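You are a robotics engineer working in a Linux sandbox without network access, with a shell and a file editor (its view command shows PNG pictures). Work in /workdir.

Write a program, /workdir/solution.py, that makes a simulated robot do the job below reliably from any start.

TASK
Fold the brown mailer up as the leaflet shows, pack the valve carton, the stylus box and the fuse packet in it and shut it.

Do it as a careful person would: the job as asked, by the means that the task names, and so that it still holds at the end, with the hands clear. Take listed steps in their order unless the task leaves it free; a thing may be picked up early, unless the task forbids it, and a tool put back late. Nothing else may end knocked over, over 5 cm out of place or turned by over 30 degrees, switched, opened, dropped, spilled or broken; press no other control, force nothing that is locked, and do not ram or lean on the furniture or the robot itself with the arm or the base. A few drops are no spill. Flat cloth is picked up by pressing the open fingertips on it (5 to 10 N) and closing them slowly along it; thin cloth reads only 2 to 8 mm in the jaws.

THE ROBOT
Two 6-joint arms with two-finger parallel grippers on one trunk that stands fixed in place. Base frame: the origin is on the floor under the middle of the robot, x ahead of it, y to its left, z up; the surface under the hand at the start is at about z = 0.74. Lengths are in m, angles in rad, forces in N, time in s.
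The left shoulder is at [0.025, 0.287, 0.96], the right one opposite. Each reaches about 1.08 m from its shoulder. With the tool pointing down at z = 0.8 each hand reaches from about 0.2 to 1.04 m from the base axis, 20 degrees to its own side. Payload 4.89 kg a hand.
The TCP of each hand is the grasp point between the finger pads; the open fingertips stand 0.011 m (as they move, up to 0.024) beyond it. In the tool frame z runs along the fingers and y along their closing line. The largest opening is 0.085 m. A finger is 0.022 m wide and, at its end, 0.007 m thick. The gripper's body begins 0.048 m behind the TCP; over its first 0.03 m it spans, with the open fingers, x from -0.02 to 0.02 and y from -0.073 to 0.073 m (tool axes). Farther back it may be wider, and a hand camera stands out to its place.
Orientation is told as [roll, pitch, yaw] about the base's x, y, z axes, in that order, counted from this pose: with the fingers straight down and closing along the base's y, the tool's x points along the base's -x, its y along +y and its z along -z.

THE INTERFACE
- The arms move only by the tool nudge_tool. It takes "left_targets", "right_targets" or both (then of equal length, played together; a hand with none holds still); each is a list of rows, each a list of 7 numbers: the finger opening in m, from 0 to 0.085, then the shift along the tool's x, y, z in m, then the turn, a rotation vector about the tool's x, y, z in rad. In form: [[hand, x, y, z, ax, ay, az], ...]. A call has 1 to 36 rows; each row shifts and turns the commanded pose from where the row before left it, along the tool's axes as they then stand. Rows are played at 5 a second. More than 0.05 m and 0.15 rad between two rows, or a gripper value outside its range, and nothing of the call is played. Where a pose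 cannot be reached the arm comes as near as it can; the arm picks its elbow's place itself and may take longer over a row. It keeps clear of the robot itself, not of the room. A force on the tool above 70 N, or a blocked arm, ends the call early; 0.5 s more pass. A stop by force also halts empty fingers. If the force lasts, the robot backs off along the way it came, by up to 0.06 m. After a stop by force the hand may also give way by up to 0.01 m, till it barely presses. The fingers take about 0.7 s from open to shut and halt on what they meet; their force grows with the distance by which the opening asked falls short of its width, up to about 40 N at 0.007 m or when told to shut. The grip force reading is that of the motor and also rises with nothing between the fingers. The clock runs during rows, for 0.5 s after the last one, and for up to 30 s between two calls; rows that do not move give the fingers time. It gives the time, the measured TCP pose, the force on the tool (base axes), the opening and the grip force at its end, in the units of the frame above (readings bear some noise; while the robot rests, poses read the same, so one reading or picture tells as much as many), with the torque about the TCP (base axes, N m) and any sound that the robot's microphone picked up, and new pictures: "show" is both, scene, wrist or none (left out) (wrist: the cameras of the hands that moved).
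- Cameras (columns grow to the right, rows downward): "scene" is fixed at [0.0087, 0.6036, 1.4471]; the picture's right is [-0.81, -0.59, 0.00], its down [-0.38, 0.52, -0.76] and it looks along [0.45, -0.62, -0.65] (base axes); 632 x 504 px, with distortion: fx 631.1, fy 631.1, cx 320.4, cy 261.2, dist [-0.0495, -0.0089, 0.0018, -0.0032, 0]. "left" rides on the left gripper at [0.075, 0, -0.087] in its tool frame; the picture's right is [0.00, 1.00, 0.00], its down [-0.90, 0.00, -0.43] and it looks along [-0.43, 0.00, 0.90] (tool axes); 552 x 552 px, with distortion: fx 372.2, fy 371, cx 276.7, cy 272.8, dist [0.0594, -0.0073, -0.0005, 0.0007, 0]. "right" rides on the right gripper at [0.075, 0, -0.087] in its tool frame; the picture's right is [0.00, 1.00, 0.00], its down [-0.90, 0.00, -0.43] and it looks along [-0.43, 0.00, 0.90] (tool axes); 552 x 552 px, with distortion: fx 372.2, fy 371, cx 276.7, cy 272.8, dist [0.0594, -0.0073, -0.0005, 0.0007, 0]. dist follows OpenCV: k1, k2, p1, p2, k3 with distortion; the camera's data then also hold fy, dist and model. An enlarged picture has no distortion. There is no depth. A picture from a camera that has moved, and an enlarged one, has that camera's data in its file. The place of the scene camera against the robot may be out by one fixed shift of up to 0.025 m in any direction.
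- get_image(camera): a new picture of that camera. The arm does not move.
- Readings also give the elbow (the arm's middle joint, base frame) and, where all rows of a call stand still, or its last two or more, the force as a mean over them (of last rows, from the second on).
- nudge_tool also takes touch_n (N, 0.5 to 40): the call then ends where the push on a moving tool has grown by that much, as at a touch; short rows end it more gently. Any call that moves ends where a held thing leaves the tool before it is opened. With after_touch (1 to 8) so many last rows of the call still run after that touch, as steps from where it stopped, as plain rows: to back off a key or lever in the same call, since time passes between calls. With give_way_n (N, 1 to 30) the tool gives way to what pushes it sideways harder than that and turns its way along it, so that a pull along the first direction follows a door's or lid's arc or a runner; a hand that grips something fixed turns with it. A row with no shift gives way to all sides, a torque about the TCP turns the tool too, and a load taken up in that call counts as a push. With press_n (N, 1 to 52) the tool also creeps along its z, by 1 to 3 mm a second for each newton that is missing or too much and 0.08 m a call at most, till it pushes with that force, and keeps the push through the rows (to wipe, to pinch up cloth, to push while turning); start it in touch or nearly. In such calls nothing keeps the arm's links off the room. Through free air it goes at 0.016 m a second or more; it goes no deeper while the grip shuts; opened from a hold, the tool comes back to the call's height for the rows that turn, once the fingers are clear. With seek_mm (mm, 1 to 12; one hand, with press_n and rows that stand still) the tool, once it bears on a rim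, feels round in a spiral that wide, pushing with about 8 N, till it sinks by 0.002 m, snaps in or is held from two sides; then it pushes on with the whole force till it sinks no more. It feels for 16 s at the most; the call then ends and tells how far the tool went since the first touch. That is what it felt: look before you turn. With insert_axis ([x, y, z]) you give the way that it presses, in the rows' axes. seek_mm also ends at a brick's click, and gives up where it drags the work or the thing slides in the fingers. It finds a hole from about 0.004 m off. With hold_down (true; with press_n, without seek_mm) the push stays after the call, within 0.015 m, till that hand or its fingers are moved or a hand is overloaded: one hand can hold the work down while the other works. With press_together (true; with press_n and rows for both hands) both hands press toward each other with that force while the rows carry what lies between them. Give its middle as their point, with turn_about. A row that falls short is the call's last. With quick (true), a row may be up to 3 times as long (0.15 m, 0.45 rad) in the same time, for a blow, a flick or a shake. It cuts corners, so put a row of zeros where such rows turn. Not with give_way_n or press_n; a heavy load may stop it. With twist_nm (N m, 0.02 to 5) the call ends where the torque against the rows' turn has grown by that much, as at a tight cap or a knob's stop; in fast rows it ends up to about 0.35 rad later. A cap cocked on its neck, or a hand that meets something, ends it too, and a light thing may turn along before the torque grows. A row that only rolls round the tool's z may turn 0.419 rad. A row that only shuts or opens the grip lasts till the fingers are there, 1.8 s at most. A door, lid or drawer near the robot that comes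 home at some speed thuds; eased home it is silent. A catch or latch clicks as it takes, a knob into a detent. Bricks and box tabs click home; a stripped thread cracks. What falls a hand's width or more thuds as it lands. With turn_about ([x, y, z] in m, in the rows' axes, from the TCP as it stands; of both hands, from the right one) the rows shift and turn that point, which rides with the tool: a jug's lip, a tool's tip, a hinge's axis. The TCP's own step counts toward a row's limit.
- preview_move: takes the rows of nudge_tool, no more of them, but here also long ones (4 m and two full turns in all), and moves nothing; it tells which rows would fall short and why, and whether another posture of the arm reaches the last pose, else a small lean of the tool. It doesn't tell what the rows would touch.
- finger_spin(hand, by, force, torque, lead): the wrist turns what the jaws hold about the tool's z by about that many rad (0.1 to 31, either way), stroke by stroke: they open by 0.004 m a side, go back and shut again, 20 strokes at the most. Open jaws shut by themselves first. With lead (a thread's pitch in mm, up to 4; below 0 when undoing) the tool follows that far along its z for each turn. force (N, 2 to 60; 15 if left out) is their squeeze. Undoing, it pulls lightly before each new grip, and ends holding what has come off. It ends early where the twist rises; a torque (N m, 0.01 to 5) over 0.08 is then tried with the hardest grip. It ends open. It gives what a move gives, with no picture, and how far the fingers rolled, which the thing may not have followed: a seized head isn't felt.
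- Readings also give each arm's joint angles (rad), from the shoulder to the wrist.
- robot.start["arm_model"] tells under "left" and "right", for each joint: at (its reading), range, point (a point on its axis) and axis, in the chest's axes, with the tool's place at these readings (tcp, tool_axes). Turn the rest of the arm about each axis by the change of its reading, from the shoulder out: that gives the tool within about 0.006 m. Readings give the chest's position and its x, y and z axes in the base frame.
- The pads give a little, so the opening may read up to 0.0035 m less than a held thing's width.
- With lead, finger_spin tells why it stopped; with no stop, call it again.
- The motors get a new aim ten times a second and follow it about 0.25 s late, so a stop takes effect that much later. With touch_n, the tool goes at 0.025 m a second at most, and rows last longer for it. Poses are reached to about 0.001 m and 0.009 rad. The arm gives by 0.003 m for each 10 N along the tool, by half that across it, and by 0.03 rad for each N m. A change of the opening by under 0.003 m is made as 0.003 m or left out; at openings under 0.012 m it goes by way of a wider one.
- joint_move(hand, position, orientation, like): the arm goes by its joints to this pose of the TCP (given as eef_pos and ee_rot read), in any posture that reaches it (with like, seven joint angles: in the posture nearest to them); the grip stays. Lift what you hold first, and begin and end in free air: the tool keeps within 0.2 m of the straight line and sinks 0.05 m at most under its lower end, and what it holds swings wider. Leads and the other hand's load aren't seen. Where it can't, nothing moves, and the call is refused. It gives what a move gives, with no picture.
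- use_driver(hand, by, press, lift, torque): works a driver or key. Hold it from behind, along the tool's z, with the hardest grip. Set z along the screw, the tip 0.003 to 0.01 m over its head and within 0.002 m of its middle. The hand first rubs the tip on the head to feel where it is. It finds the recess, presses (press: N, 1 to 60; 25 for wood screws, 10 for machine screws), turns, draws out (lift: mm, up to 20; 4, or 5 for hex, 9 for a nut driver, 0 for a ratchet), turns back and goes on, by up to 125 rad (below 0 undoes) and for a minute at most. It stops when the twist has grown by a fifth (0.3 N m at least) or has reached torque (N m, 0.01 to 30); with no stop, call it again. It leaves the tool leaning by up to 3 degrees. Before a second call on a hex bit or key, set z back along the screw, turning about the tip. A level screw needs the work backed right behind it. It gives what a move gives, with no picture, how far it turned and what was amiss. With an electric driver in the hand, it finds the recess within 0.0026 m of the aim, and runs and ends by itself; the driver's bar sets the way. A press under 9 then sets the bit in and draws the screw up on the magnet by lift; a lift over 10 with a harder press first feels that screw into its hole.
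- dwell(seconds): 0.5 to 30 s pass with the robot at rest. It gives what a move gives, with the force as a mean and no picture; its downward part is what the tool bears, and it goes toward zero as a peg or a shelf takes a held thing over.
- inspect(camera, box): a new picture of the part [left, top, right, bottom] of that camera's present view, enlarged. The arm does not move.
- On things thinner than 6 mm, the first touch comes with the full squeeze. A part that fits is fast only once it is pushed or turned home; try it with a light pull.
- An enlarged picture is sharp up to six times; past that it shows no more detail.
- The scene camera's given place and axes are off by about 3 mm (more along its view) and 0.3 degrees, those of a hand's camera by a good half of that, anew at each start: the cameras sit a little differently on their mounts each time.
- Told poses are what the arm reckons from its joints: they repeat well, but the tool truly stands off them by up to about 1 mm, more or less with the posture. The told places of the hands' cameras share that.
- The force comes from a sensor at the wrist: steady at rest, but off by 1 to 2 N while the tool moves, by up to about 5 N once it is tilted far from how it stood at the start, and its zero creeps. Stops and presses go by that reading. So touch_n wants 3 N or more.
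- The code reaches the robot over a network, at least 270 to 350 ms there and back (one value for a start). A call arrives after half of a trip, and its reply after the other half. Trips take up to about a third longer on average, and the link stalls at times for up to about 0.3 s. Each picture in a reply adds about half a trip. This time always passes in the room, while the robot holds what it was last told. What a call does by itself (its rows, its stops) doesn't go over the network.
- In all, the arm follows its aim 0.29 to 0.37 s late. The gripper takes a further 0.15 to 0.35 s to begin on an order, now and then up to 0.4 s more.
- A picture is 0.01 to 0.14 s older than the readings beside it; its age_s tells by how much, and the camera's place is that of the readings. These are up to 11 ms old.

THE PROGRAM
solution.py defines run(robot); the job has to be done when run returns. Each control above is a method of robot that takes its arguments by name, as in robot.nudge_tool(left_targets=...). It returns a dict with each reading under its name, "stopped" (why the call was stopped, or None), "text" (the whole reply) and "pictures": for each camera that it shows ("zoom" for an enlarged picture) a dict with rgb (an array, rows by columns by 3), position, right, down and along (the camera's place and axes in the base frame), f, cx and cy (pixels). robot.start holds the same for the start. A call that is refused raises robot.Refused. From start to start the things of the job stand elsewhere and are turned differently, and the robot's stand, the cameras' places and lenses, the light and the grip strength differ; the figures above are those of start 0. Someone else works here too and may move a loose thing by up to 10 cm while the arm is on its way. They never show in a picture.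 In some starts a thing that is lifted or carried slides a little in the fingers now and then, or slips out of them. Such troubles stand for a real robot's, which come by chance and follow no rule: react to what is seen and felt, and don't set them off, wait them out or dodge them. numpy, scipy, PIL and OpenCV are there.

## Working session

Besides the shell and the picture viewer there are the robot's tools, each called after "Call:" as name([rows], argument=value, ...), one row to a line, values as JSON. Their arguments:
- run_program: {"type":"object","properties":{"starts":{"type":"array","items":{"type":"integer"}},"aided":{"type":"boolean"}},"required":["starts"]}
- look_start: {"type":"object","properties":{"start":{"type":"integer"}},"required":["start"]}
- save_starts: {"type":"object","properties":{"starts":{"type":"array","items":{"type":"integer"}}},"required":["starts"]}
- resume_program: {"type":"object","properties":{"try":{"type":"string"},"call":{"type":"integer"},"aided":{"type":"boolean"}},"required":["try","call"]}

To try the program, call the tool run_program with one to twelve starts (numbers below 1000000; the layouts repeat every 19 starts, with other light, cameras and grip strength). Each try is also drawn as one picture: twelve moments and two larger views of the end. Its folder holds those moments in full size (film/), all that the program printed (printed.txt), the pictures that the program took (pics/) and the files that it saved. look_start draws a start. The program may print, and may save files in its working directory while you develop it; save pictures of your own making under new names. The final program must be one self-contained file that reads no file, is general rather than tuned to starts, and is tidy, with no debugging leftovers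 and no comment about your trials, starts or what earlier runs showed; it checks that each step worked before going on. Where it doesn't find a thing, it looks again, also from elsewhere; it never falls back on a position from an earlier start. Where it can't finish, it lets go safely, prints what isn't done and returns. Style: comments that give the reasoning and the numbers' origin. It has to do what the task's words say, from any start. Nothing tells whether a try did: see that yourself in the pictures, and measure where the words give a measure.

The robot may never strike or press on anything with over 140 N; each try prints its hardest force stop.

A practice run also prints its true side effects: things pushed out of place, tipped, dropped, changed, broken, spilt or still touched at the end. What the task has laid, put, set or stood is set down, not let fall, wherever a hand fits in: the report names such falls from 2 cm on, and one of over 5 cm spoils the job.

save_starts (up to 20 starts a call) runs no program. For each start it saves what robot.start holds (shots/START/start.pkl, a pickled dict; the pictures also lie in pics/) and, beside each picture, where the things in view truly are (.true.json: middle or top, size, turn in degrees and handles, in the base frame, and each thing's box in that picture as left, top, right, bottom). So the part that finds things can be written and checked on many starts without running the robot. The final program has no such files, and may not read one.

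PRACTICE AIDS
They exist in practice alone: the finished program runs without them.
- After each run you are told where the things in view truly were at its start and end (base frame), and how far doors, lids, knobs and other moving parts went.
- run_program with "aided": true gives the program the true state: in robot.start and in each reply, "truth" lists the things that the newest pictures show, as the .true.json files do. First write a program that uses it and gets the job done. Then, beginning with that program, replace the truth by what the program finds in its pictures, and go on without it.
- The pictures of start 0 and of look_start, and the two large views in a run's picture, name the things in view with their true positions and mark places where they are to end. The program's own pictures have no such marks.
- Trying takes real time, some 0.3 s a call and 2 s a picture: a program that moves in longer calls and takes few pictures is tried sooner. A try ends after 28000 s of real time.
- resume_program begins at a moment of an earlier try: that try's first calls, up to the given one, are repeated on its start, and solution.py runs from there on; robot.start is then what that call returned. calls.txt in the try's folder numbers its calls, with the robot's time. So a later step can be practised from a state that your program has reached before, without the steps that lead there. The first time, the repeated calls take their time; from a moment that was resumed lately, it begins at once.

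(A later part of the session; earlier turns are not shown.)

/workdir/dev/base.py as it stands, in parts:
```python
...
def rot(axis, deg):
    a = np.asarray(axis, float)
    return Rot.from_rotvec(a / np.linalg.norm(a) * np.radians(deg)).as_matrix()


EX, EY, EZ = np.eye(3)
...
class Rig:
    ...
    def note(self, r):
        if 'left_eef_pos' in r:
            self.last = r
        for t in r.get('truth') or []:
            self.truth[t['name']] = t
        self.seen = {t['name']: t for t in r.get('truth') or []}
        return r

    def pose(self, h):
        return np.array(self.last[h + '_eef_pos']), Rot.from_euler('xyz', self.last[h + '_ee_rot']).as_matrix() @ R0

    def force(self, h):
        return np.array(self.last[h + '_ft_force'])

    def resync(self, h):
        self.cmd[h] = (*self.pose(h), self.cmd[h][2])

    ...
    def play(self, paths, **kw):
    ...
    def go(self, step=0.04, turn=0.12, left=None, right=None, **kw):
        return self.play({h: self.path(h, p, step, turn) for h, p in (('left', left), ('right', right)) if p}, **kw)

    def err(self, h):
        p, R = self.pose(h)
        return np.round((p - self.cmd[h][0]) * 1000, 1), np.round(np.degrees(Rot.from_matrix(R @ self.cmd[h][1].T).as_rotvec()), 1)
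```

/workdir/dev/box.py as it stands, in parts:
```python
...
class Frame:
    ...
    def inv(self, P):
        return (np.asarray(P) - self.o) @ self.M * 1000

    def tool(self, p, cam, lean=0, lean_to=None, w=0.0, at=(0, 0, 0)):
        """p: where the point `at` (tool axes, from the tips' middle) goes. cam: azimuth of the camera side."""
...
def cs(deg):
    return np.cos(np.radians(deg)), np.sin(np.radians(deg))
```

Call:
run_program(starts=[12], aided=true)

```text
start 12: the program ran to its end; ended at 104 s after 32 calls; force stops 0; side effects: spares box is still touched; picture: runs/007_start12/film.png
truly, at the start (base frame, m): brown mailer middle [0.411, -0.024, 0.741], turned -92.0 degrees; valve carton middle [0.623, 0.198, 0.752], turned 164.0 degrees; brown mailer inside top [0.415, -0.024, 0.743], turned -92.0 degrees; stylus box middle [0.527, -0.221, 0.749], turned -169.0 degrees; fuse packet middle [0.425, -0.3, 0.748], turned 42.0 degrees; brown mailer left back ear middle [0.494, 0.08, 0.741], turned to 0.0 degrees (shut 90.0, open 0.0); brown mailer left lid wing middle [0.575, 0.068, 0.741], turned to 0.0 degrees (shut 90.0, open 0.0); brown mailer left inner wall middle [0.418, 0.157, 0.741], turned to -0.0 degrees (shut 90.0, open 0.0); brown mailer left wall top middle [0.417, 0.125, 0.741], turned to -0.0 degrees (shut 90.0, open 0.0); brown mailer left outer wall middle [0.416, 0.093, 0.741], turned to -0.0 degrees (shut 90.0, open 0.0); brown mailer right inner wall middle [0.405, -0.206, 0.741], turned to -0.0 degrees (shut 90.0, open 0.0); brown mailer right lid wing middle [0.567, -0.128, 0.741], turned to 0.0 degrees (shut 90.0, open 0.0); brown mailer back wall middle [0.492, -0.027, 0.741], turned to -0.0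 degrees (shut 90.0, open 0.0); brown mailer lid middle [0.571, -0.03, 0.741], turned to -0.0 degrees (shut 90.0, open 0.0); brown mailer right back ear middle [0.486, -0.135, 0.741], turned to 0.0 degrees (shut 90.0, open 0.0); brown mailer right wall top middle [0.406, -0.174, 0.741], turned to -0.0 degrees (shut 90.0, open 0.0)
truly, at the end (base frame, m): brown mailer middle [0.416, -0.018, 0.741], turned -93.0 degrees; valve carton middle [0.623, 0.198, 0.752], turned 164.0 degrees; brown mailer inside top [0.42, -0.018, 0.743], turned -93.0 degrees; stylus box middle [0.527, -0.221, 0.749], turned -169.0 degrees; fuse packet middle [0.425, -0.3, 0.748], turned 42.0 degrees; brown mailer front wall middle [0.337, -0.014, 0.75], turned to 17.3 degrees (shut 90.0, open 0.0); brown mailer left front ear middle [0.343, 0.093, 0.75], turned to 0.0 degrees (shut 90.0, open 0.0); brown mailer back wall middle [0.496, -0.022, 0.741], turned to 0.0 degrees (shut 90.0, open 0.0); brown mailer right outer wall middle [0.41, -0.136, 0.742], turned to 0.1 degrees (shut 90.0, open 0.0); brown mailer right front ear middle [0.333, -0.122, 0.75], turned to 0.0 degrees (shut 90.0, open 0.0); brown mailer left outer wall middle [0.421, 0.099, 0.742], turned to 0.1 degrees (shut 90.0, open 0.0); brown mailer right back ear middle [0.489, -0.129, 0.742], turned to 0.0 degrees (shut 90.0, open 0.0); brown mailer left back ear middle [0.5, 0.085, 0.742], turned to 0.0 degrees (shut 90.0, open 0.0); brown mailer left wall top middle [0.423, 0.131, 0.742], turned to -0.0 degrees (shut 90.0, open 0.0); brown mailer lid middle [0.575, -0.026, 0.742], turned to -0.0 degrees (shut 90.0, open 0.0); brown mailer left inner wall middle [0.424, 0.163, 0.742], turned to -0.0 degrees (shut 90.0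, open 0.0)
truly, parts that move: brown mailer left back ear turns from 90 (shut) to 0 (open) degrees: 0 at the start, 0 to 0 on the way, 0 at the end; brown mailer left lid wing turns from 90 (shut) to 0 (open) degrees: 0 at the start, 0 to 0 on the way, 0 at the end; brown mailer left inner wall turns from 90 (shut) to 0 (open) degrees: -0 at the start, -0 to -0 on the way, -0 at the end; brown mailer left wall top turns from 90 (shut) to 0 (open) degrees: -0 at the start, -0 to -0 on the way, -0 at the end; brown mailer left outer wall turns from 90 (shut) to 0 (open) degrees: -0 at the start, -0 to 0.1 on the way, 0.1 at the end; brown mailer right inner wall turns from 90 (shut) to 0 (open) degrees: -0 at the start, -0 to -0 on the way, -0 at the end; brown mailer right lid wing turns from 90 (shut) to 0 (open) degrees: 0 at the start, 0 to 0 on the way, 0 at the end; brown mailer back wall turns from 90 (shut) to 0 (open) degrees: -0 at the start, -0 to -0 on the way, 0 at the end
zero  ang 0.0 N -0.1 Ft -0.0 err [-0.5  1.1] [-2.  2.]
z0 -0.3  ang 0.0 N 0.1 Ft -0.1 err [-0.   0.5] [-2.  2.]
y0 -104.2  ang 0.0 N 12.3 Ft -3.0 err [-4.2 -0.4] [-3.  3.]
 y -103.3  ang 0.0 N 6.8 Ft -1.8 err [-1.7 -0.2] [-3.  3.]
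 y -101.2  ang 0.0 N 10.9 Ft -3.1 err [-3.2 -0.1] [-3.  3.]
 y -100.0  ang 0.0 N 11.9 Ft -3.3 err [-4.2 -0.1] [-3.  3.]
 y -99.0  ang 0.0 N 14.8 Ft -4.0 err [-4.8 -0.4] [-4.  3.]
 y -98.5  ang 0.0 N 15.4 Ft -4.1 err [-4.9 -0.4] [-4.  3.]
 y -98.2  ang 0.0 N 15.4 Ft -4.1 err [-5.1 -0.4] [-4.  3.]
 th 4  ang 2.1 N 13.6 Ft 0.3 err [-4.9 -1.3] [-4.  4.]
 th 8  ang 5.4 N 12.4 Ft 1.3 err [-5.  -1.6] [-4.  4.]
 th 12  ang 8.6 N 15.0 Ft 2.2 err [-4.6 -1.6] [-4.  4.]
 th 16  ang 11.5 N 14.6 Ft 3.1 err [-4.7 -2.1] [-4.  4.]
 th 20  ang 14.9 N 14.4 Ft 3.9 err [-4.7 -1.8] [-4.  4.]
 th 25  ang 19.4 N 14.1 Ft 4.1 err [-5.1 -1.3] [-4.  5.]
 th 30  ang 23.1 N 14.1 Ft 4.1 err [-5.4 -1.7] [-4.  5.]
 th 35  ang 28.0 N 14.9 Ft 4.2 err [-5.5 -0.6] [-4.  5.]
 th 40  ang 32.7 N 15.0 Ft 3.8 err [-5.3 -0.1] [-4.  5.]
 th 50  ang 42.4 N 17.7 Ft 4.4 err [-5.1  1.5] [-4.  5.]
released  ang 17.3 N 0.2 Ft -0.0 err [-0.2  0.1] [-4.  5.]
at 60  ang 17.3 N 0.2 Ft -0.0 err [-0.7  0. ] [-5.  5.]
  back  ang 17.3 N 0.3 Ft -0.4 err [ 0.3 -0.1] [-5.  5.]
at 90  ang 17.3 N 0.2 Ft -0.3 err [-0.6 -0.2] [-5.  5.]
  back  ang 17.3 N 0.1 Ft -0.4 err [-0.1  0. ] [-5.  5.]
at 110  ang 17.3 N 0.1 Ft -0.5 err [-0.3 -0.2] [-5.  5.]
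  back  ang 17.3 N 0.1 Ft -0.3 err [-0.3  0. ] [-5.  5.]
later  ang 17.3 N 0.1 Ft -0.4 err [-0.3  0. ] [-6.  5.]
```

```bash
cd /workdir/dev; cat > model.py <<'E'

def mirror(poly):
    return [(-x, y) for x, y in poly]


def both(half):
    return half + mirror(half)[::-1]


EAR = [(85, 55), (127.3, 55), (131.3, 59.3), (131.3, 92.3), (106, 106), (85, 107.5)]
PANELS = {  # name: parent, point on the crease, axis, outline
    'floor': (None, None, None, both([(88.2, -51.5), (88.2, 51.5)])),
    'front wall': ('floor', (0, -51.5), -EX, both([(0, -101), (6.5, -103.5), (9, -109.7), (85, -109.7), (85, -51.5)])),
    'back wall': ('floor', (0, 51.5), EX, both([(85, 51.5), (85, 109.7)])),
    'lid': ('back wall', (0, 109.7), EX, both([(77, 109.7), (77, 209.2)])),
    'tuck flap': ('lid', (0, 209.2), EX, both([(73, 209.2), (73, 240), (71.3, 248.4), (66.5, 255.5), (59.4, 260.3), (51, 262)])),
}
for side, k in (('left', -1), ('right', 1)):
    def sided(poly, k=k):
        return [(k * x, y) for x, y in poly]
    PANELS.update({
        side + ' front ear': ('front wall', (85 * k, 0), -k * EY, sided([(x, -y) for x, y in EAR])),
        side + ' back ear': ('back wall', (85 * k, 0), -k * EY, sided(EAR)),
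        side + ' outer wall': ('floor', (88.2 * k, 0), -k * EY, sided([(88.2, -53.5), (146.4, -53.5), (146.4, 53.5), (88.2, 53.5)])),
        side + ' wall top': (side + ' outer wall', (146.4 * k, 0), -k * EY, sided([(146.4, -49.8), (153.2, -49.5), (153.2, 49.5), (146.4, 49.8)])),
        side + ' inner wall': (side + ' wall top', (153.2 * k, 0), -k * EY, sided([(153.2, -49.5), (209, -46.4), (209, 46.4), (153.2, 49.5)])),
        side + ' lid wing': ('lid', (77 * k, 0), -k * EY, sided([(77, 112), (85, 112.7), (93, 116), (101, 121.5), (110, 131), (118, 141), (126, 153.5), (126, 185), (77, 203.3)])),
    })


def placed(ang):
    """Each panel's turn and shift (mm, mailer frame) from the flat blank's mid plane."""
    out = {'floor': (np.eye(3), np.array([0, 0, T / 2]))}
    for n, (par, piv, ax, _) in PANELS.items():
        if par:
            Rp, tp = out[par]
            R = rot(ax, ang.get(n, 0.0))
            p = np.array([*piv, 0.0])
            out[n] = (Rp @ R, tp + Rp @ (p - R @ p))
    return out


def on(ang, name, x, y, z=0.0):
    R, t = placed(ang)[name]
    return R @ np.array([x, y, z], float) + t


PIV = {'front wall': (0, -51.5), 'back wall': (0, 51.5), 'lid': (0, 109.7), 'tuck flap': (0, 209.2)}
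for side, k in (('left', -1), ('right', 1)):
    PIV.update({side + ' front ear': (85 * k, -81.3), side + ' back ear': (85 * k, 81.3), side + ' outer wall': (88.2 * k, 0), side + ' wall top': (146.4 * k, 0),
                side + ' inner wall': (153.2 * k, 0), side + ' lid wing': (77 * k, 157.8)})


def true_state(g):
    ang = {n[13:]: t['now'] for n, t in g.truth.items() if 'now' in t}
    m = g.seen['brown mailer']
    A, B = [np.zeros(2)], [np.array(m['centre'][:2])]
    for n, t in g.seen.items():
        if 'now' in t:
            par = PANELS[n[13:]][0]
            chain = True
            while par != 'floor':
                chain &= 'brown mailer ' + par in g.seen
                par = PANELS[par][0]
            if chain:
                A.append(on(ang, n[13:], *PIV[n[13:]])[:2] / 1000); B.append(np.array(t['pivot'][:2]))
    A, B = np.array(A), np.array(B)
    a, b = A - A.mean(0), B - B.mean(0)
    yaw = np.degrees(np.arctan2((a[:, 0] * b[:, 1] - a[:, 1] * b[:, 0]).sum(), (a * b).sum())) if len(A) > 3 else m['yaw']
    o = B.mean(0) - rot(EZ, yaw)[:2, :2] @ A.mean(0)
    F = Frame(o, yaw); F.yaw = yaw
    return F, ang
E
cat > e4.py <<'E'

def run(robot):
    g = Rig(robot)
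    F, _ = true_state(g); F0 = F
    def ang(n='front wall'):
        return g.truth['brown mailer ' + n]['now']
    f0 = np.zeros(3)
    def rep(s, h='left', n='front wall'):
        r = g.last
        f = np.array(r.get(h + '_mean force', r[h + '_ft_force'])) @ F.M - f0
        c, sn = cs(ang())
        G, _ = true_state(g)
        print(s, (r['stopped'] or '')[:7], 'ang', ang(n), f'N {-f[1] * c + f[2] * sn:.1f} Ft {-f[1] * sn - f[2] * c:.1f}', 'err', np.round(g.err(h)[0] @ F.M, 1)[1:], np.round(F0.inv(G.o)[:2], 1), round(G.yaw - F0.yaw, 1), 'R', np.round(g.force('right') @ F.M), 'SHORT' if 'short' in r['text'] else '')
        return f
    hold = lambda z: F0.tool([20, 22, z], -90, 25, 0, at=(0, 7, 0))
    fin = lambda y, z: F.tool([-30, y, z], 180, 10, at=(11, 7, 0))
    g.go(left=[fin(-115, 150), fin(-115, 8)], right=[hold(150), hold(12)], show='both')
    g.go(right=[hold(-7)], step=0.004)
    g.go(left=[fin(-116, 8), fin(-116, 8), fin(-116, 8)])
    f0 = rep('zero')
    F, _ = true_state(g)
    g.go(left=[fin(-116, -5)], touch_n=3, step=0.002)
    z0 = (F.inv(g.pose('left')[0]) - F.inv(fin(-116, 0)[0]))[2] + 0.5
    g.go(left=[fin(-116, z0)]); rep(f'z0 {z0:.1f}')
    g.go(left=[fin(-105, z0)], step=0.002); rep('push')
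    d = 4.5
    def arc(th):
        c, s = cs(th)
        return fin(-51.5 - (58.2 - d) * c, z0 + (58.2 - d) * s)
    g.go(left=[arc(th) for th in range(2, 61, 3)]); rep('up')
    fin2 = lambda y, z: F.tool([-45, y, z], 180, 10, at=(0, 7, 0))
    g.go(left=[fin(-125, 50)]); rep('released')
    L = 58.2
    def arc(th):
        c, s = cs(th)
        if th <= 45:
            return fin(-51.5 - L * c - 1.35 * s, 0.6 + (L * s) * 0.75)
        if th <= 90:
            k = (th - 45) / 45
            return fin(-51.5 - L * c - 1.35 * s, 31.5 + 12 * k)
        return fin(-51.5 - 43.6 * c - 1.35 * s, 1.35 + 43.6 * s - 1.35 * c)
    F, _ = true_state(g)
    fin = lambda y, z: F.tool([-45, y, z], -90, 15, 225, at=(-11, 0, 0))
    g.go(left=[fin(-130, 50), fin(-125, 12), arc(20)])
    th = 20
    for to in (70, 90, 105, 120, 135):
        p = [arc(a) for a in np.arange(th, to + 0.1, 5)]
        g.play({'left': p + [p[-1]] * 3}); rep(f'at {to}')
        back = to - 55
        p = [arc(a) for a in np.arange(to, back - 0.1, -5)]
        g.play({'left': p + [p[-1]] * 3}); rep(f'  back')
        th = back
    g.note(robot.dwell(seconds=20)); rep('later')
    g.go(left=[fin(-125, 100)], show='both')
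E
cat base.py box.py model.py e4.py > ../solution.py
```

```text
(no output)
```

Call:
run_program(starts=[12], aided=true)

```text
start 12: the program ran to its end; ended at 91 s after 21 calls; force stops 0; side effects: spares box is still touched; picture: runs/008_start12/film.png
truly, at the start (base frame, m): brown mailer middle [0.411, -0.024, 0.741], turned -92.0 degrees; valve carton middle [0.623, 0.198, 0.752], turned 164.0 degrees; brown mailer inside top [0.415, -0.024, 0.743], turned -92.0 degrees; stylus box middle [0.527, -0.221, 0.749], turned -169.0 degrees; fuse packet middle [0.425, -0.3, 0.748], turned 42.0 degrees; brown mailer left back ear middle [0.494, 0.08, 0.741], turned to 0.0 degrees (shut 90.0, open 0.0); brown mailer left lid wing middle [0.575, 0.068, 0.741], turned to 0.0 degrees (shut 90.0, open 0.0); brown mailer left inner wall middle [0.418, 0.157, 0.741], turned to -0.0 degrees (shut 90.0, open 0.0); brown mailer left wall top middle [0.417, 0.125, 0.741], turned to -0.0 degrees (shut 90.0, open 0.0); brown mailer left outer wall middle [0.416, 0.093, 0.741], turned to -0.0 degrees (shut 90.0, open 0.0); brown mailer right inner wall middle [0.405, -0.206, 0.741], turned to -0.0 degrees (shut 90.0, open 0.0); brown mailer right lid wing middle [0.567, -0.128, 0.741], turned to 0.0 degrees (shut 90.0, open 0.0); brown mailer back wall middle [0.492, -0.027, 0.741], turned to -0.0 degrees (shut 90.0, open 0.0); brown mailer lid middle [0.571, -0.03, 0.741], turned to -0.0 degrees (shut 90.0, open 0.0); brown mailer right back ear middle [0.486, -0.135, 0.741], turned to 0.0 degrees (shut 90.0, open 0.0); brown mailer right wall top middle [0.406, -0.174, 0.741], turned to -0.0 degrees (shut 90.0, open 0.0)
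truly, at the end (base frame, m): brown mailer middle [0.414, -0.024, 0.741], turned -93.0 degrees; valve carton middle [0.623, 0.198, 0.752], turned 164.0 degrees; brown mailer inside top [0.418, -0.025, 0.743], turned -93.0 degrees; stylus box middle [0.527, -0.221, 0.749], turned -169.0 degrees; fuse packet middle [0.425, -0.3, 0.748], turned 42.0 degrees; brown mailer back wall middle [0.495, -0.028, 0.741], turned to 0.0 degrees (shut 90.0, open 0.0); brown mailer right outer wall middle [0.409, -0.142, 0.741], turned to 0.0 degrees (shut 90.0, open 0.0); brown mailer right back ear middle [0.488, -0.135, 0.742], turned to 0.0 degrees (shut 90.0, open 0.0); brown mailer front wall middle [0.334, -0.021, 0.742], turned to 1.0 degrees (shut 90.0, open 0.0); brown mailer right wall top middle [0.407, -0.174, 0.742], turned to -0.0 degrees (shut 90.0, open 0.0); brown mailer right front ear middle [0.33, -0.128, 0.742], turned to 0.0 degrees (shut 90.0, open 0.0); brown mailer left front ear middle [0.34, 0.087, 0.742], turned to 0.0 degrees (shut 90.0, open 0.0); brown mailer lid middle [0.574, -0.032, 0.742], turned to -0.0 degrees (shut 90.0, open 0.0); brown mailer right inner wall middle [0.406, -0.205, 0.742], turned to -0.0 degrees (shut 90.0, open 0.0); brown mailer right lid wing middle [0.569, -0.13, 0.741], turned to 0.0 degrees (shut 90.0, open 0.0); brown mailer left back ear middle [0.498, 0.079, 0.742], turned to 0.0 degrees (shut 90.0, open 0.0)
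truly, parts that move: brown mailer left back ear turns from 90 (shut) to 0 (open) degrees: 0 at the start, 0 to 0 on the way, 0 at the end; brown mailer left lid wing turns from 90 (shut) to 0 (open) degrees: 0 at the start, 0 to 0 on the way, 0 at the end; brown mailer left inner wall turns from 90 (shut) to 0 (open) degrees: -0 at the start, -0 to -0 on the way, -0 at the end; brown mailer left wall top turns from 90 (shut) to 0 (open) degrees: -0 at the start, -0 to -0 on the way, -0 at the end; brown mailer left outer wall turns from 90 (shut) to 0 (open) degrees: -0 at the start, -0 to -0 on the way, 0 at the end; brown mailer right inner wall turns from 90 (shut) to 0 (open) degrees: -0 at the start, -0 to -0 on the way, -0 at the end; brown mailer right lid wing turns from 90 (shut) to 0 (open) degrees: 0 at the start, 0 to 0 on the way, 0 at the end; brown mailer back wall turns from 90 (shut) to 0 (open) degrees: -0 at the start, -0 to -0 on the way, 0 at the end
zero  ang 0.0 N -0.2 Ft 0.2 err [-0.6  0.6] [-0.   0.1] 0.1 R [ 2. -7. 35.] 
z0 -0.2  ang 0.0 N 0.4 Ft 0.0 err [ 0.5 -0.4] [0.1 0.2] 0.1 R [ 0. -0.  5.] 
push  ang 0.0 N 3.6 Ft -1.1 err [-0.5 -0.1] [0.3 2.6] -0.4 R [ 1. -0.  6.] 
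up  ang 1.0 N 0.5 Ft -0.3 err [ 0.3 -0.1] [0.2 3. ] -0.4 R [1. 1. 6.] 
released  ang 1.0 N 0.0 Ft 0.5 err [ 0.9 -0.6] [0.3 3. ] -0.4 R [1. 0. 5.] 
at 70  ang 1.0 N 0.4 Ft 0.3 err [ 0.9 -0.3] [0.1 2.9] -0.5 R [0. 0. 6.] 
  back  ang 1.0 N 0.3 Ft -0.3 err [ 0.8 -0.6] [0.1 2.9] -0.5 R [0. 0. 5.] 
at 90  ang 1.0 N 0.6 Ft -0.1 err [ 0.5 -0.2] [0.1 2.9] -0.5 R [ 1. -0.  5.] 
  back  ang 1.0 N 0.2 Ft -0.1 err [0.6 0.3] [0.1 2.9] -0.5 R [-0.  0.  5.] 
at 105  ang 1.0 N 0.3 Ft 0.1 err [0.4 0.4] [0.1 2.9] -0.5 R [0. 0. 6.] 
  back  ang 1.0 N 0.2 Ft 0.1 err [1. 0.] [0.1 2.9] -0.5 R [ 1. -0.  6.] 
at 120  ang 1.0 N 0.3 Ft 0.1 err [ 0.6 -0.3] [0.1 2.9] -0.5 R [0. 0. 5.] 
  back  ang 1.0 N 0.0 Ft 0.2 err [0.8 0. ] [0.1 2.9] -0.5 R [0. 0. 6.] 
at 135  ang 1.0 N 0.3 Ft 0.0 err [ 0.7 -0.3] [0.1 2.9] -0.4 R [ 0. -0.  6.] 
  back  ang 1.0 N 0.1 Ft -0.1 err [0.7 0.2] [0.1 2.9] -0.5 R [-0. -0.  5.] 
later  ang 1.0 N 0.1 Ft -0.1 err [0.6 0.2] [0.1 2.9] -0.5 R [-0.  0.  5.]
```

```bash
cd /workdir/dev; python3 - <<'E'
s=open('e4.py').read()
s=s.replace("""    g.go(right=[hold(-7)], step=0.004)
""","""    g.go(right=[hold(3)], step=0.004)
    r = g.play({'right': [g.cmd['right']] * 6}, press_n=35, hold_down=True, insert_axis=list(g.cmd['right'][1].T @ -EZ))
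    print(g.force('right') @ F.M, g.err('right'), [l for l in r['text'].split('\\n') if ':' not in l or 'press' in l])
""")
open('e4.py','w').write(s)
E
cat base.py box.py model.py e4.py > ../solution.py
```

```text
(no output)
```

Call:
run_program(starts=[12], aided=true)

```text
start 12: the program ran to its end; ended at 92 s after 22 calls; force stops 0; side effects: spares box is still touched; picture: runs/009_start12/film.png
truly, at the start (base frame, m): brown mailer middle [0.411, -0.024, 0.741], turned -92.0 degrees; valve carton middle [0.623, 0.198, 0.752], turned 164.0 degrees; brown mailer inside top [0.415, -0.024, 0.743], turned -92.0 degrees; stylus box middle [0.527, -0.221, 0.749], turned -169.0 degrees; fuse packet middle [0.425, -0.3, 0.748], turned 42.0 degrees; brown mailer left back ear middle [0.494, 0.08, 0.741], turned to 0.0 degrees (shut 90.0, open 0.0); brown mailer left lid wing middle [0.575, 0.068, 0.741], turned to 0.0 degrees (shut 90.0, open 0.0); brown mailer left inner wall middle [0.418, 0.157, 0.741], turned to -0.0 degrees (shut 90.0, open 0.0); brown mailer left wall top middle [0.417, 0.125, 0.741], turned to -0.0 degrees (shut 90.0, open 0.0); brown mailer left outer wall middle [0.416, 0.093, 0.741], turned to -0.0 degrees (shut 90.0, open 0.0); brown mailer right inner wall middle [0.405, -0.206, 0.741], turned to -0.0 degrees (shut 90.0, open 0.0); brown mailer right lid wing middle [0.567, -0.128, 0.741], turned to 0.0 degrees (shut 90.0, open 0.0); brown mailer back wall middle [0.492, -0.027, 0.741], turned to -0.0 degrees (shut 90.0, open 0.0); brown mailer lid middle [0.571, -0.03, 0.741], turned to -0.0 degrees (shut 90.0, open 0.0); brown mailer right back ear middle [0.486, -0.135, 0.741], turned to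 0.0 degrees (shut 90.0, open 0.0); brown mailer right wall top middle [0.406, -0.174, 0.741], turned to -0.0 degrees (shut 90.0, open 0.0)
truly, at the end (base frame, m): brown mailer middle [0.413, -0.024, 0.741], turned -92.0 degrees; valve carton middle [0.623, 0.198, 0.752], turned 164.0 degrees; brown mailer inside top [0.417, -0.024, 0.743], turned -92.0 degrees; stylus box middle [0.527, -0.221, 0.749], turned -169.0 degrees; fuse packet middle [0.425, -0.3, 0.748], turned 42.0 degrees; brown mailer back wall middle [0.493, -0.027, 0.741], turned to 0.0 degrees (shut 90.0, open 0.0); brown mailer right outer wall middle [0.408, -0.141, 0.742], turned to 0.1 degrees (shut 90.0, open 0.0); brown mailer right back ear middle [0.487, -0.134, 0.742], turned to 0.1 degrees (shut 90.0, open 0.0); brown mailer front wall middle [0.333, -0.021, 0.742], turned to 0.0 degrees (shut 90.0, open 0.0); brown mailer right wall top middle [0.407, -0.174, 0.742], turned to -0.0 degrees (shut 90.0, open 0.0); brown mailer right front ear middle [0.329, -0.128, 0.742], turned to 0.0 degrees (shut 90.0, open 0.0); brown mailer lid middle [0.572, -0.03, 0.742], turned to -0.0 degrees (shut 90.0, open 0.0); brown mailer left front ear middle [0.338, 0.086, 0.742], turned to -0.0 degrees (shut 90.0, open 0.0); brown mailer right inner wall middle [0.406, -0.205, 0.742], turned to -0.0 degrees (shut 90.0, open 0.0); brown mailer right lid wing middle [0.568, -0.128, 0.742], turned to 0.0 degrees (shut 90.0, open 0.0); brown mailer left back ear middle [0.496, 0.08, 0.742], turned to 0.0 degrees (shut 90.0, open 0.0)
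truly, parts that move: brown mailer left back ear turns from 90 (shut) to 0 (open) degrees: 0 at the start, 0 to 0 on the way, 0 at the end; brown mailer left lid wing turns from 90 (shut) to 0 (open) degrees: 0 at the start, 0 to 0 on the way, 0 at the end; brown mailer left inner wall turns from 90 (shut) to 0 (open) degrees: -0 at the start, -0 to -0 on the way, -0 at the end; brown mailer left wall top turns from 90 (shut) to 0 (open) degrees: -0 at the start, -0 to -0 on the way, -0 at the end; brown mailer left outer wall turns from 90 (shut) to 0 (open) degrees: -0 at the start, -0 to -0 on the way, 0 at the end; brown mailer right inner wall turns from 90 (shut) to 0 (open) degrees: -0 at the start, -0 to -0 on the way, -0 at the end; brown mailer right lid wing turns from 90 (shut) to 0 (open) degrees: 0 at the start, 0 to 0 on the way, 0 at the end; brown mailer back wall turns from 90 (shut) to 0 (open) degrees: -0 at the start, -0 to -0 on the way, 0 at the end
[ 2.25542274 -6.61838865 34.9       ] (array([-0.1,  0. ,  2.7]), array([ 0.8, -0.2, -0. ])) ['right_still pressing with: 35']
zero  ang 0.0 N 0.2 Ft 0.2 err [-0.5 -0.4] [-0.  0.] 0.1 R [ 2. -7. 35.] 
z0 0.0  ang 0.0 N -0.1 Ft -0.0 err [-0.   0.3] [-0.   0.2] 0.1 R [ 2. -7. 35.] 
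push  ang 0.0 N 6.9 Ft -1.4 err [-2.7 -0.5] [-0.   0.3] 0.0 R [ 2. -6. 35.] 
up  ang 0.0 N 0.1 Ft 0.2 err [ 0.1 -0.1] [-0.1  0.9] -0.0 R [ 1. -5. 35.] 
released  ang 0.0 N -0.3 Ft 0.2 err [-0.1 -0.3] [-0.1  0.9] -0.0 R [ 1. -5. 34.] 
at 70  ang 0.0 N 0.3 Ft 0.1 err [-0.1 -0.3] [-0.   0.9] -0.1 R [ 1. -5. 34.] 
  back  ang 0.0 N -0.1 Ft -0.6 err [-0.3 -0.3] [-0.1  0.9] -0.0 R [ 1. -5. 34.] 
at 90  ang 0.0 N -0.0 Ft 0.0 err [0.  0.1] [-0.1  1. ] -0.1 R [ 1. -5. 35.] 
  back  ang 0.0 N -0.2 Ft -0.2 err [-0.   0.1] [-0.1  1.1] -0.1 R [ 1. -4. 34.] 
at 105  ang 0.0 N -0.0 Ft 0.1 err [-0.2 -0.1] [-0.1  1.1] -0.0 R [ 1. -4. 35.] 
  back  ang 0.0 N -0.3 Ft 0.1 err [0.2 0.1] [-0.1  1.1] -0.1 R [ 1. -4. 35.] 
at 120  ang 0.0 N -0.1 Ft -0.1 err [ 0.1 -0.1] [-0.1  1.1] -0.0 R [ 1. -4. 34.] 
  back  ang 0.0 N -0.2 Ft -0.1 err [ 0.1 -0.1] [-0.1  1.1] -0.0 R [ 1. -3. 34.] 
at 135  ang 0.0 N 0.0 Ft -0.1 err [ 0.4 -0.1] [-0.1  1.2] -0.0 R [ 1. -4. 34.] 
  back  ang 0.0 N -0.2 Ft -0.1 err [0.1 0.1] [-0.1  1.2] -0.1 R [ 1. -3. 34.] 
later  ang 0.0 N -0.3 Ft -0.1 err [0.1 0.1] [-0.1  1.2] 0.0 R [ 1. -3. 34.]
```

```bash
cd /workdir/dev; python3 - <<'E'
s=open('e4.py').read()
s=s.replace("F.tool([-30, y, z], 180, 10, at=(11, 7, 0))","F.tool([-40, y, z], 180, 2, 90, at=(0, 7, 0))")
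s=s.replace("[2] + 0.5","[2] + 0.0")
s=s.replace("""    g.go(left=[fin(-105, z0)], step=0.002); rep('push')
    d = 4.5
""","""    d = 5
    for i in range(4):
        g.go(left=[fin(-109.7 + d, z0)] * 3, step=0.003); f = rep(f'push {d:.1f}')
        if -f[1] > 12: break
        d += (14 + f[1]) / 2
""")
s=s.replace("""        return fin(-51.5 - (58.2 - d) * c, z0 + (58.2 - d) * s)
    g.go(left=[arc(th) for th in range(2, 61, 3)]); rep('up')
""","""        r = 58.2 - d * (1 - 0.6 * th / 60)
        return fin(-51.5 - r * c, z0 + r * s + min(1, th / 15) * 1.5)
    g.go(left=[arc(th) for th in range(3, 61, 3)]); rep('up')
""")
open('e4.py','w').write(s)
E
cat base.py box.py model.py e4.py > ../solution.py
```

```text
(no output)
```

Call:
run_program(starts=[12], aided=true)

```text
start 12: the program ran to its end; ended at 96 s after 24 calls; force stops 0; side effects: spares box is still touched; picture: runs/010_start12/film.png
truly, at the start (base frame, m): brown mailer middle [0.411, -0.024, 0.741], turned -92.0 degrees; valve carton middle [0.623, 0.198, 0.752], turned 164.0 degrees; brown mailer inside top [0.415, -0.024, 0.743], turned -92.0 degrees; stylus box middle [0.527, -0.221, 0.749], turned -169.0 degrees; fuse packet middle [0.425, -0.3, 0.748], turned 42.0 degrees; brown mailer left back ear middle [0.494, 0.08, 0.741], turned to 0.0 degrees (shut 90.0, open 0.0); brown mailer left lid wing middle [0.575, 0.068, 0.741], turned to 0.0 degrees (shut 90.0, open 0.0); brown mailer left inner wall middle [0.418, 0.157, 0.741], turned to -0.0 degrees (shut 90.0, open 0.0); brown mailer left wall top middle [0.417, 0.125, 0.741], turned to -0.0 degrees (shut 90.0, open 0.0); brown mailer left outer wall middle [0.416, 0.093, 0.741], turned to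 -0.0 degrees (shut 90.0, open 0.0); brown mailer right inner wall middle [0.405, -0.206, 0.741], turned to -0.0 degrees (shut 90.0, open 0.0); brown mailer right lid wing middle [0.567, -0.128, 0.741], turned to 0.0 degrees (shut 90.0, open 0.0); brown mailer back wall middle [0.492, -0.027, 0.741], turned to -0.0 degrees (shut 90.0, open 0.0); brown mailer lid middle [0.571, -0.03, 0.741], turned to -0.0 degrees (shut 90.0, open 0.0); brown mailer right back ear middle [0.486, -0.135, 0.741], turned to 0.0 degrees (shut 90.0, open 0.0); brown mailer right wall top middle [0.406, -0.174, 0.741], turned to -0.0 degrees (shut 90.0, open 0.0)
truly, at the end (base frame, m): brown mailer middle [0.414, -0.024, 0.741], turned -93.0 degrees; valve carton middle [0.623, 0.198, 0.752], turned 164.0 degrees; brown mailer inside top [0.418, -0.024, 0.743], turned -93.0 degrees; stylus box middle [0.527, -0.221, 0.749], turned -169.0 degrees; fuse packet middle [0.425, -0.3, 0.748], turned 42.0 degrees; brown mailer back wall middle [0.494, -0.028, 0.741], turned to 0.0 degrees (shut 90.0, open 0.0); brown mailer right outer wall middle [0.408, -0.141, 0.742], turned to 0.1 degrees (shut 90.0, open 0.0); brown mailer right back ear middle [0.488, -0.135, 0.742], turned to 0.1 degrees (shut 90.0, open 0.0); brown mailer front wall middle [0.334, -0.02, 0.743], turned to 2.6 degrees (shut 90.0, open 0.0); brown mailer right wall top middle [0.407, -0.174, 0.742], turned to -0.0 degrees (shut 90.0, open 0.0); brown mailer right front ear middle [0.33, -0.128, 0.743], turned to 0.0 degrees (shut 90.0, open 0.0); brown mailer lid middle [0.573, -0.032, 0.742], turned to -0.0 degrees (shut 90.0, open 0.0); brown mailer left front ear middle [0.34, 0.087, 0.743], turned to -0.0 degrees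 (shut 90.0, open 0.0); brown mailer right inner wall middle [0.405, -0.205, 0.742], turned to -0.0 degrees (shut 90.0, open 0.0); brown mailer right lid wing middle [0.569, -0.13, 0.742], turned to 0.0 degrees (shut 90.0, open 0.0); brown mailer left back ear middle [0.498, 0.08, 0.742], turned to 0.0 degrees (shut 90.0, open 0.0)
truly, parts that move: brown mailer left back ear turns from 90 (shut) to 0 (open) degrees: 0 at the start, 0 to 0 on the way, 0 at the end; brown mailer left lid wing turns from 90 (shut) to 0 (open) degrees: 0 at the start, 0 to 0 on the way, 0 at the end; brown mailer left inner wall turns from 90 (shut) to 0 (open) degrees: -0 at the start, -0 to -0 on the way, -0 at the end; brown mailer left wall top turns from 90 (shut) to 0 (open) degrees: -0 at the start, -0 to -0 on the way, -0 at the end; brown mailer left outer wall turns from 90 (shut) to 0 (open) degrees: -0 at the start, -0 to -0 on the way, 0 at the end; brown mailer right inner wall turns from 90 (shut) to 0 (open) degrees: -0 at the start, -0 to -0 on the way, -0 at the end; brown mailer right lid wing turns from 90 (shut) to 0 (open) degrees: 0 at the start, 0 to 0 on the way, 0 at the end; brown mailer back wall turns from 90 (shut) to 0 (open) degrees: -0 at the start, -0 to -0 on the way, 0 at the end
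[ 1.58661132 -7.44463999 35.3       ] (array([-0.3, -0.2,  2.3]), array([ 0.8, -0.1,  0.2])) ['right_still pressing with: 35']
zero  ang 0.0 N 0.1 Ft -0.2 err [-0.4  0.8] [-0.  0.] 0.1 R [ 1. -7. 35.] 
z0 -0.6  ang 0.0 N -0.1 Ft 0.1 err [0.6 0.2] [-0.   0.2] 0.1 R [ 1. -6. 35.] 
push 5.0  ang -0.0 N 9.5 Ft -3.6 err [-2.2 -0.1] [-0.   0.4] 0.0 R [ 1. -6. 34.] 
push 7.3  ang 0.0 N 11.6 Ft -2.4 err [-2.8 -0.4] [-0.1  1.4] -0.3 R [ 2. -3. 34.] 
push 8.5  ang -0.0 N 13.8 Ft -5.4 err [-3.4  0.1] [0.  1.9] -0.4 R [ 1. -2. 34.] 
up  ang 2.5 N 0.0 Ft -0.0 err [ 1.2 -0.3] [-0.   2.5] -0.6 R [ 2. -2. 34.] 
released  ang 2.5 N -0.5 Ft -0.0 err [ 1.1 -0.5] [-0.   2.5] -0.6 R [ 2. -1. 34.] 
at 70  ang 2.5 N 0.2 Ft 0.4 err [ 1.1 -0.2] [-0.   2.6] -0.5 R [ 1. -1. 34.] 
  back  ang 2.6 N -0.1 Ft 0.2 err [ 0.6 -0.4] [-0.   2.6] -0.5 R [ 2. -2. 34.] 
at 90  ang 2.6 N -0.1 Ft 0.4 err [ 0.4 -0.2] [-0.   2.6] -0.5 R [ 1. -1. 34.] 
  back  ang 2.6 N -0.1 Ft -0.1 err [0.4 0.2] [-0.1  2.5] -0.5 R [ 1. -1. 34.] 
at 105  ang 2.6 N 0.2 Ft 0.5 err [ 1.2 -0.1] [-0.   2.6] -0.5 R [ 1. -1. 33.] 
  back  ang 2.6 N -0.1 Ft 0.1 err [ 0.6 -0.2] [-0.1  2.5] -0.5 R [ 1. -1. 34.] 
at 120  ang 2.6 N 0.2 Ft 0.4 err [ 0.7 -0.4] [-0.1  2.6] -0.5 R [ 1. -1. 34.] 
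  back  ang 2.6 N -0.3 Ft 0.5 err [1.  0.1] [-0.1  2.6] -0.5 R [ 1. -1. 34.] 
at 135  ang 2.6 N 0.0 Ft 0.3 err [ 0.4 -0.5] [-0.1  2.5] -0.5 R [ 1. -1. 34.] 
  back  ang 2.6 N -0.1 Ft 0.4 err [0.7 0. ] [-0.1  2.6] -0.5 R [ 1. -1. 34.] 
later  ang 2.6 N -0.2 Ft 0.4 err [0.7 0. ] [-0.1  2.6] -0.5 R [ 1. -1. 34.]
```

```bash
cd /workdir/dev; cat > e5.py <<'E'

def run(robot):
    g = Rig(robot)
    F, _ = true_state(g); F0 = F
    def ang(n='front wall'):
        return g.truth['brown mailer ' + n]['now']
    def rep(h='left'):
        r = g.last
        f = np.array(r.get(h + '_mean force', r[h + '_ft_force'])) @ F.M
        c, sn = cs(ang())
        return f'{ang():.1f}:{-f[1] * c + f[2] * sn:.1f}/{-f[1] * sn - f[2] * c:.1f}'
    hold = lambda z: F0.tool([20, 22, z], -90, 25, 0, at=(0, 7, 0))
    fins = {'side': lambda y, z: F.tool([-40, y, z], -90, 1, 90, at=(-11, 0, 0)),
            'inner': lambda y, z: F.tool([-40, y, z], 180, 4, -90, w=0.05, at=(0, -25, 0)),
            'outer': lambda y, z: F.tool([-40, y, z], 180, 1, 90, at=(0, 7, 0))}
    fin = fins['side']
    g.go(left=[fin(-115, 150), fin(-115, 8)], right=[hold(150), hold(12)], show='both')
    g.go(right=[hold(3)], step=0.004)
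    g.play({'right': [g.cmd['right']] * 6}, press_n=35, hold_down=True, insert_axis=list(g.cmd['right'][1].T @ -EZ))
    def arc(th):
        c, s = cs(th)
        return fin(-51.5 - 58.2 * c, 58.2 * s)
    def start(N):
        g.go(left=[fin(-116, 30), fin(-116, 8), fin(-116, 8), fin(-116, 8)])
        g.go(left=[fin(-116, -5)], touch_n=3, step=0.002)
        z0 = (F.inv(g.pose('left')[0]) - F.inv(fin(-116, 0)[0]))[2]
        g.go(left=[fin(-111, z0 + 0.2)])
        ax = list(g.cmd['left'][1].T @ F.M[:, 1])
        g.play({'left': [g.cmd['left']] * 5}, press_n=N, insert_axis=ax)
        print('z0', round(z0, 1), rep(), np.round(g.err('left')[0] @ F.M, 1))
        g.cmd['left'] = arc(0)
        return ax
    for name, fin in fins.items():
        F, _ = true_state(g)
        print(name, np.round(F0.inv(F.o), 1))
        ax = start(11)
        g.play({'left': [arc(t) for t in (2, 4, 6, 8, 10, 12, 14, 14, 14)]}, press_n=11, insert_axis=ax)
        out = [rep()]
        for i in range(12):
            if ang() < 3: break
            p, R, w = g.cmd['left']
            g.play({'left': [(p - F.M[:, 1] * 0.0005, R, w)] * 3}); out.append(rep())
        print(*out)
        p, R, w = g.cmd['left']
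        g.play({'left': [(p - F.M[:, 1] * 0.01, R, w)] * 3}); g.resync('left')
    F, _ = true_state(g)
    ax = start(14)
    ax = list(g.cmd['left'][1].T @ F.M @ [0, cs(15)[0], -cs(15)[1]])
    g.play({'left': [arc(t) for t in range(2, 51, 3)]}, press_n=14, insert_axis=ax); print(rep())
    p, R, w = g.cmd['left']
    g.play({'left': [(p - F.M[:, 1] * 0.03, R, w)] * 3}); g.resync('left'); print('released', rep())
    L = 58.2
    def arc(th):
        c, s = cs(th)
        if th <= 45:
            return fin(-51.5 - L * c - 1.35 * s, 0.6 + (L * s) * 0.75)
        if th <= 90:
            k = (th - 45) / 45
            return fin(-51.5 - L * c - 1.35 * s, 31.5 + 12 * k)
        return fin(-51.5 - 43.6 * c - 1.35 * s, 1.35 + 43.6 * s - 1.35 * c)
    F, _ = true_state(g); print(np.round(F0.inv(F.o), 1))
    if ang() < 10: return
    fin = lambda y, z: F.tool([-45, y, z], -90, 15, 225, at=(-11, 0, 0))
    g.go(left=[fin(-130, 50), fin(-125, 12), arc(20)])
    th = 20
    for to in (70, 90, 105, 120, 135):
        p = [arc(a) for a in np.arange(th, to + 0.1, 5)]
        g.play({'left': p + [p[-1]] * 3}); a = rep()
        back = to - 55
        p = [arc(a) for a in np.arange(to, back - 0.1, -5)]
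        g.play({'left': p + [p[-1]] * 3}); print(to, a, rep())
        th = back
    g.note(robot.dwell(seconds=20)); print('later', rep())
    g.go(left=[fin(-125, 100)], show='both')
E
cat base.py box.py model.py e5.py > ../solution.py
```

```text
(no output)
```

Call:
run_program(starts=[12], aided=true)

```text
start 12: the program ran to its end; ended at 69 s after 33 calls; force stops 0; side effects: spares box is still touched; picture: runs/011_start12/film.png
truly, at the start (base frame, m): brown mailer middle [0.411, -0.024, 0.741], turned -92.0 degrees; valve carton middle [0.623, 0.198, 0.752], turned 164.0 degrees; brown mailer inside top [0.415, -0.024, 0.743], turned -92.0 degrees; stylus box middle [0.527, -0.221, 0.749], turned -169.0 degrees; fuse packet middle [0.425, -0.3, 0.748], turned 42.0 degrees; brown mailer left back ear middle [0.494, 0.08, 0.741], turned to 0.0 degrees (shut 90.0, open 0.0); brown mailer left lid wing middle [0.575, 0.068, 0.741], turned to 0.0 degrees (shut 90.0, open 0.0); brown mailer left inner wall middle [0.418, 0.157, 0.741], turned to -0.0 degrees (shut 90.0, open 0.0); brown mailer left wall top middle [0.417, 0.125, 0.741], turned to -0.0 degrees (shut 90.0, open 0.0); brown mailer left outer wall middle [0.416, 0.093, 0.741], turned to -0.0 degrees (shut 90.0, open 0.0); brown mailer right inner wall middle [0.405, -0.206, 0.741], turned to -0.0 degrees (shut 90.0, open 0.0); brown mailer right lid wing middle [0.567, -0.128, 0.741], turned to 0.0 degrees (shut 90.0, open 0.0); brown mailer back wall middle [0.492, -0.027, 0.741], turned to -0.0 degrees (shut 90.0, open 0.0); brown mailer lid middle [0.571, -0.03, 0.741], turned to -0.0 degrees (shut 90.0, open 0.0); brown mailer right back ear middle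 [0.486, -0.135, 0.741], turned to 0.0 degrees (shut 90.0, open 0.0); brown mailer right wall top middle [0.406, -0.174, 0.741], turned to -0.0 degrees (shut 90.0, open 0.0)
truly, at the end (base frame, m): brown mailer middle [0.415, -0.024, 0.741], turned -93.0 degrees; valve carton middle [0.623, 0.198, 0.752], turned 164.0 degrees; brown mailer inside top [0.419, -0.024, 0.743], turned -93.0 degrees; stylus box middle [0.527, -0.221, 0.749], turned -169.0 degrees; fuse packet middle [0.425, -0.3, 0.748], turned 42.0 degrees; brown mailer front wall middle [0.335, -0.019, 0.741], turned to 0.0 degrees (shut 90.0, open 0.0); brown mailer back wall middle [0.496, -0.028, 0.741], turned to 0.0 degrees (shut 90.0, open 0.0); brown mailer right outer wall middle [0.408, -0.141, 0.742], turned to 0.7 degrees (shut 90.0, open 0.0); brown mailer left front ear middle [0.342, 0.088, 0.742], turned to 0.0 degrees (shut 90.0, open 0.0); brown mailer right back ear middle [0.488, -0.136, 0.742], turned to 0.1 degrees (shut 90.0, open 0.0); brown mailer left outer wall middle [0.422, 0.094, 0.742], turned to 0.1 degrees (shut 90.0, open 0.0); brown mailer right wall top middle [0.406, -0.173, 0.742], turned to -0.0 degrees (shut 90.0, open 0.0); brown mailer right front ear middle [0.33, -0.126, 0.742], turned to 0.0 degrees (shut 90.0, open 0.0); brown mailer left wall top middle [0.424, 0.126, 0.742], turned to -0.0 degrees (shut 90.0, open 0.0); brown mailer lid middle [0.574, -0.033, 0.742], turned to -0.0 degrees (shut 90.0, open 0.0); brown mailer right inner wall middle [0.405, -0.205, 0.743], turned to -0.0 degrees (shut 90.0, open 0.0)
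truly, parts that move: brown mailer left back ear turns from 90 (shut) to 0 (open) degrees: 0 at the start, 0 to 0.1 on the way, 0.1 at the end; brown mailer left lid wing turns from 90 (shut) to 0 (open) degrees: 0 at the start, 0 to 0 on the way, 0 at the end; brown mailer left inner wall turns from 90 (shut) to 0 (open) degrees: -0 at the start, -0 to -0 on the way, -0 at the end; brown mailer left wall top turns from 90 (shut) to 0 (open) degrees: -0 at the start, -0 to -0 on the way, -0 at the end; brown mailer left outer wall turns from 90 (shut) to 0 (open) degrees: -0 at the start, -0 to 0.1 on the way, 0.1 at the end; brown mailer right inner wall turns from 90 (shut) to 0 (open) degrees: -0 at the start, -0 to -0 on the way, -0 at the end; brown mailer right lid wing turns from 90 (shut) to 0 (open) degrees: 0 at the start, 0 to 0 on the way, 0 at the end; brown mailer back wall turns from 90 (shut) to 0 (open) degrees: -0 at the start, -0 to 0.1 on the way, 0 at the end
side [-0.  0.  0.]
z0 -0.6 0.0:7.3/-1.7 [-0.5  3.3 -0.1]
12.3:8.4/3.5 0.0:0.4/-0.3
inner [0.  2.3 0. ]
z0 -0.3 0.0:7.4/-1.0 [-1.1  3.4 -0.1]
12.9:8.7/3.3 12.7:8.0/3.4 12.5:6.8/2.6 12.4:6.6/2.6 12.3:5.1/2.5 0.0:0.9/0.2
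outer [-0.3  3.6  0. ]
z0 -0.6 -0.0:3.1/-5.5 [1.1 9.9 2.5]
0.0:0.2/-0.2
z0 -0.6 -0.0:3.9/-6.8 [ 0.5 11.4  2.6]
0.0:0.1/0.0
released 0.0:0.4/-0.4
[-0.3  3.6  0. ]
```

```bash
cd /workdir/dev; python3 - <<'E'
s=open('e5.py').read()
a=s.index("    for name, fin in fins.items():"); b=s.index("    F, _ = true_state(g)\n    ax = start(14)")
s=s[:a]+s[b:]
s=s.replace("fin = fins['side']","fin = fins['inner']").replace("start(14)","start(12)").replace("press_n=14","press_n=12").replace("range(2, 51, 3)","range(2, 45, 3)")
s=s.replace("fin = lambda y, z: F.tool([-45, y, z], -90, 15, 225, at=(-11, 0, 0))","fin = lambda y, z: F.tool([-45, y, z], -90, 18, 225, at=(-11, 0, 0))")
s=s.replace("fin(-125, 12), arc(20)","fin(-125, 6), arc(15)")
open('e5.py','w').write(s)
E
cat base.py box.py model.py e5.py > ../solution.py
```

```text
(no output)
```

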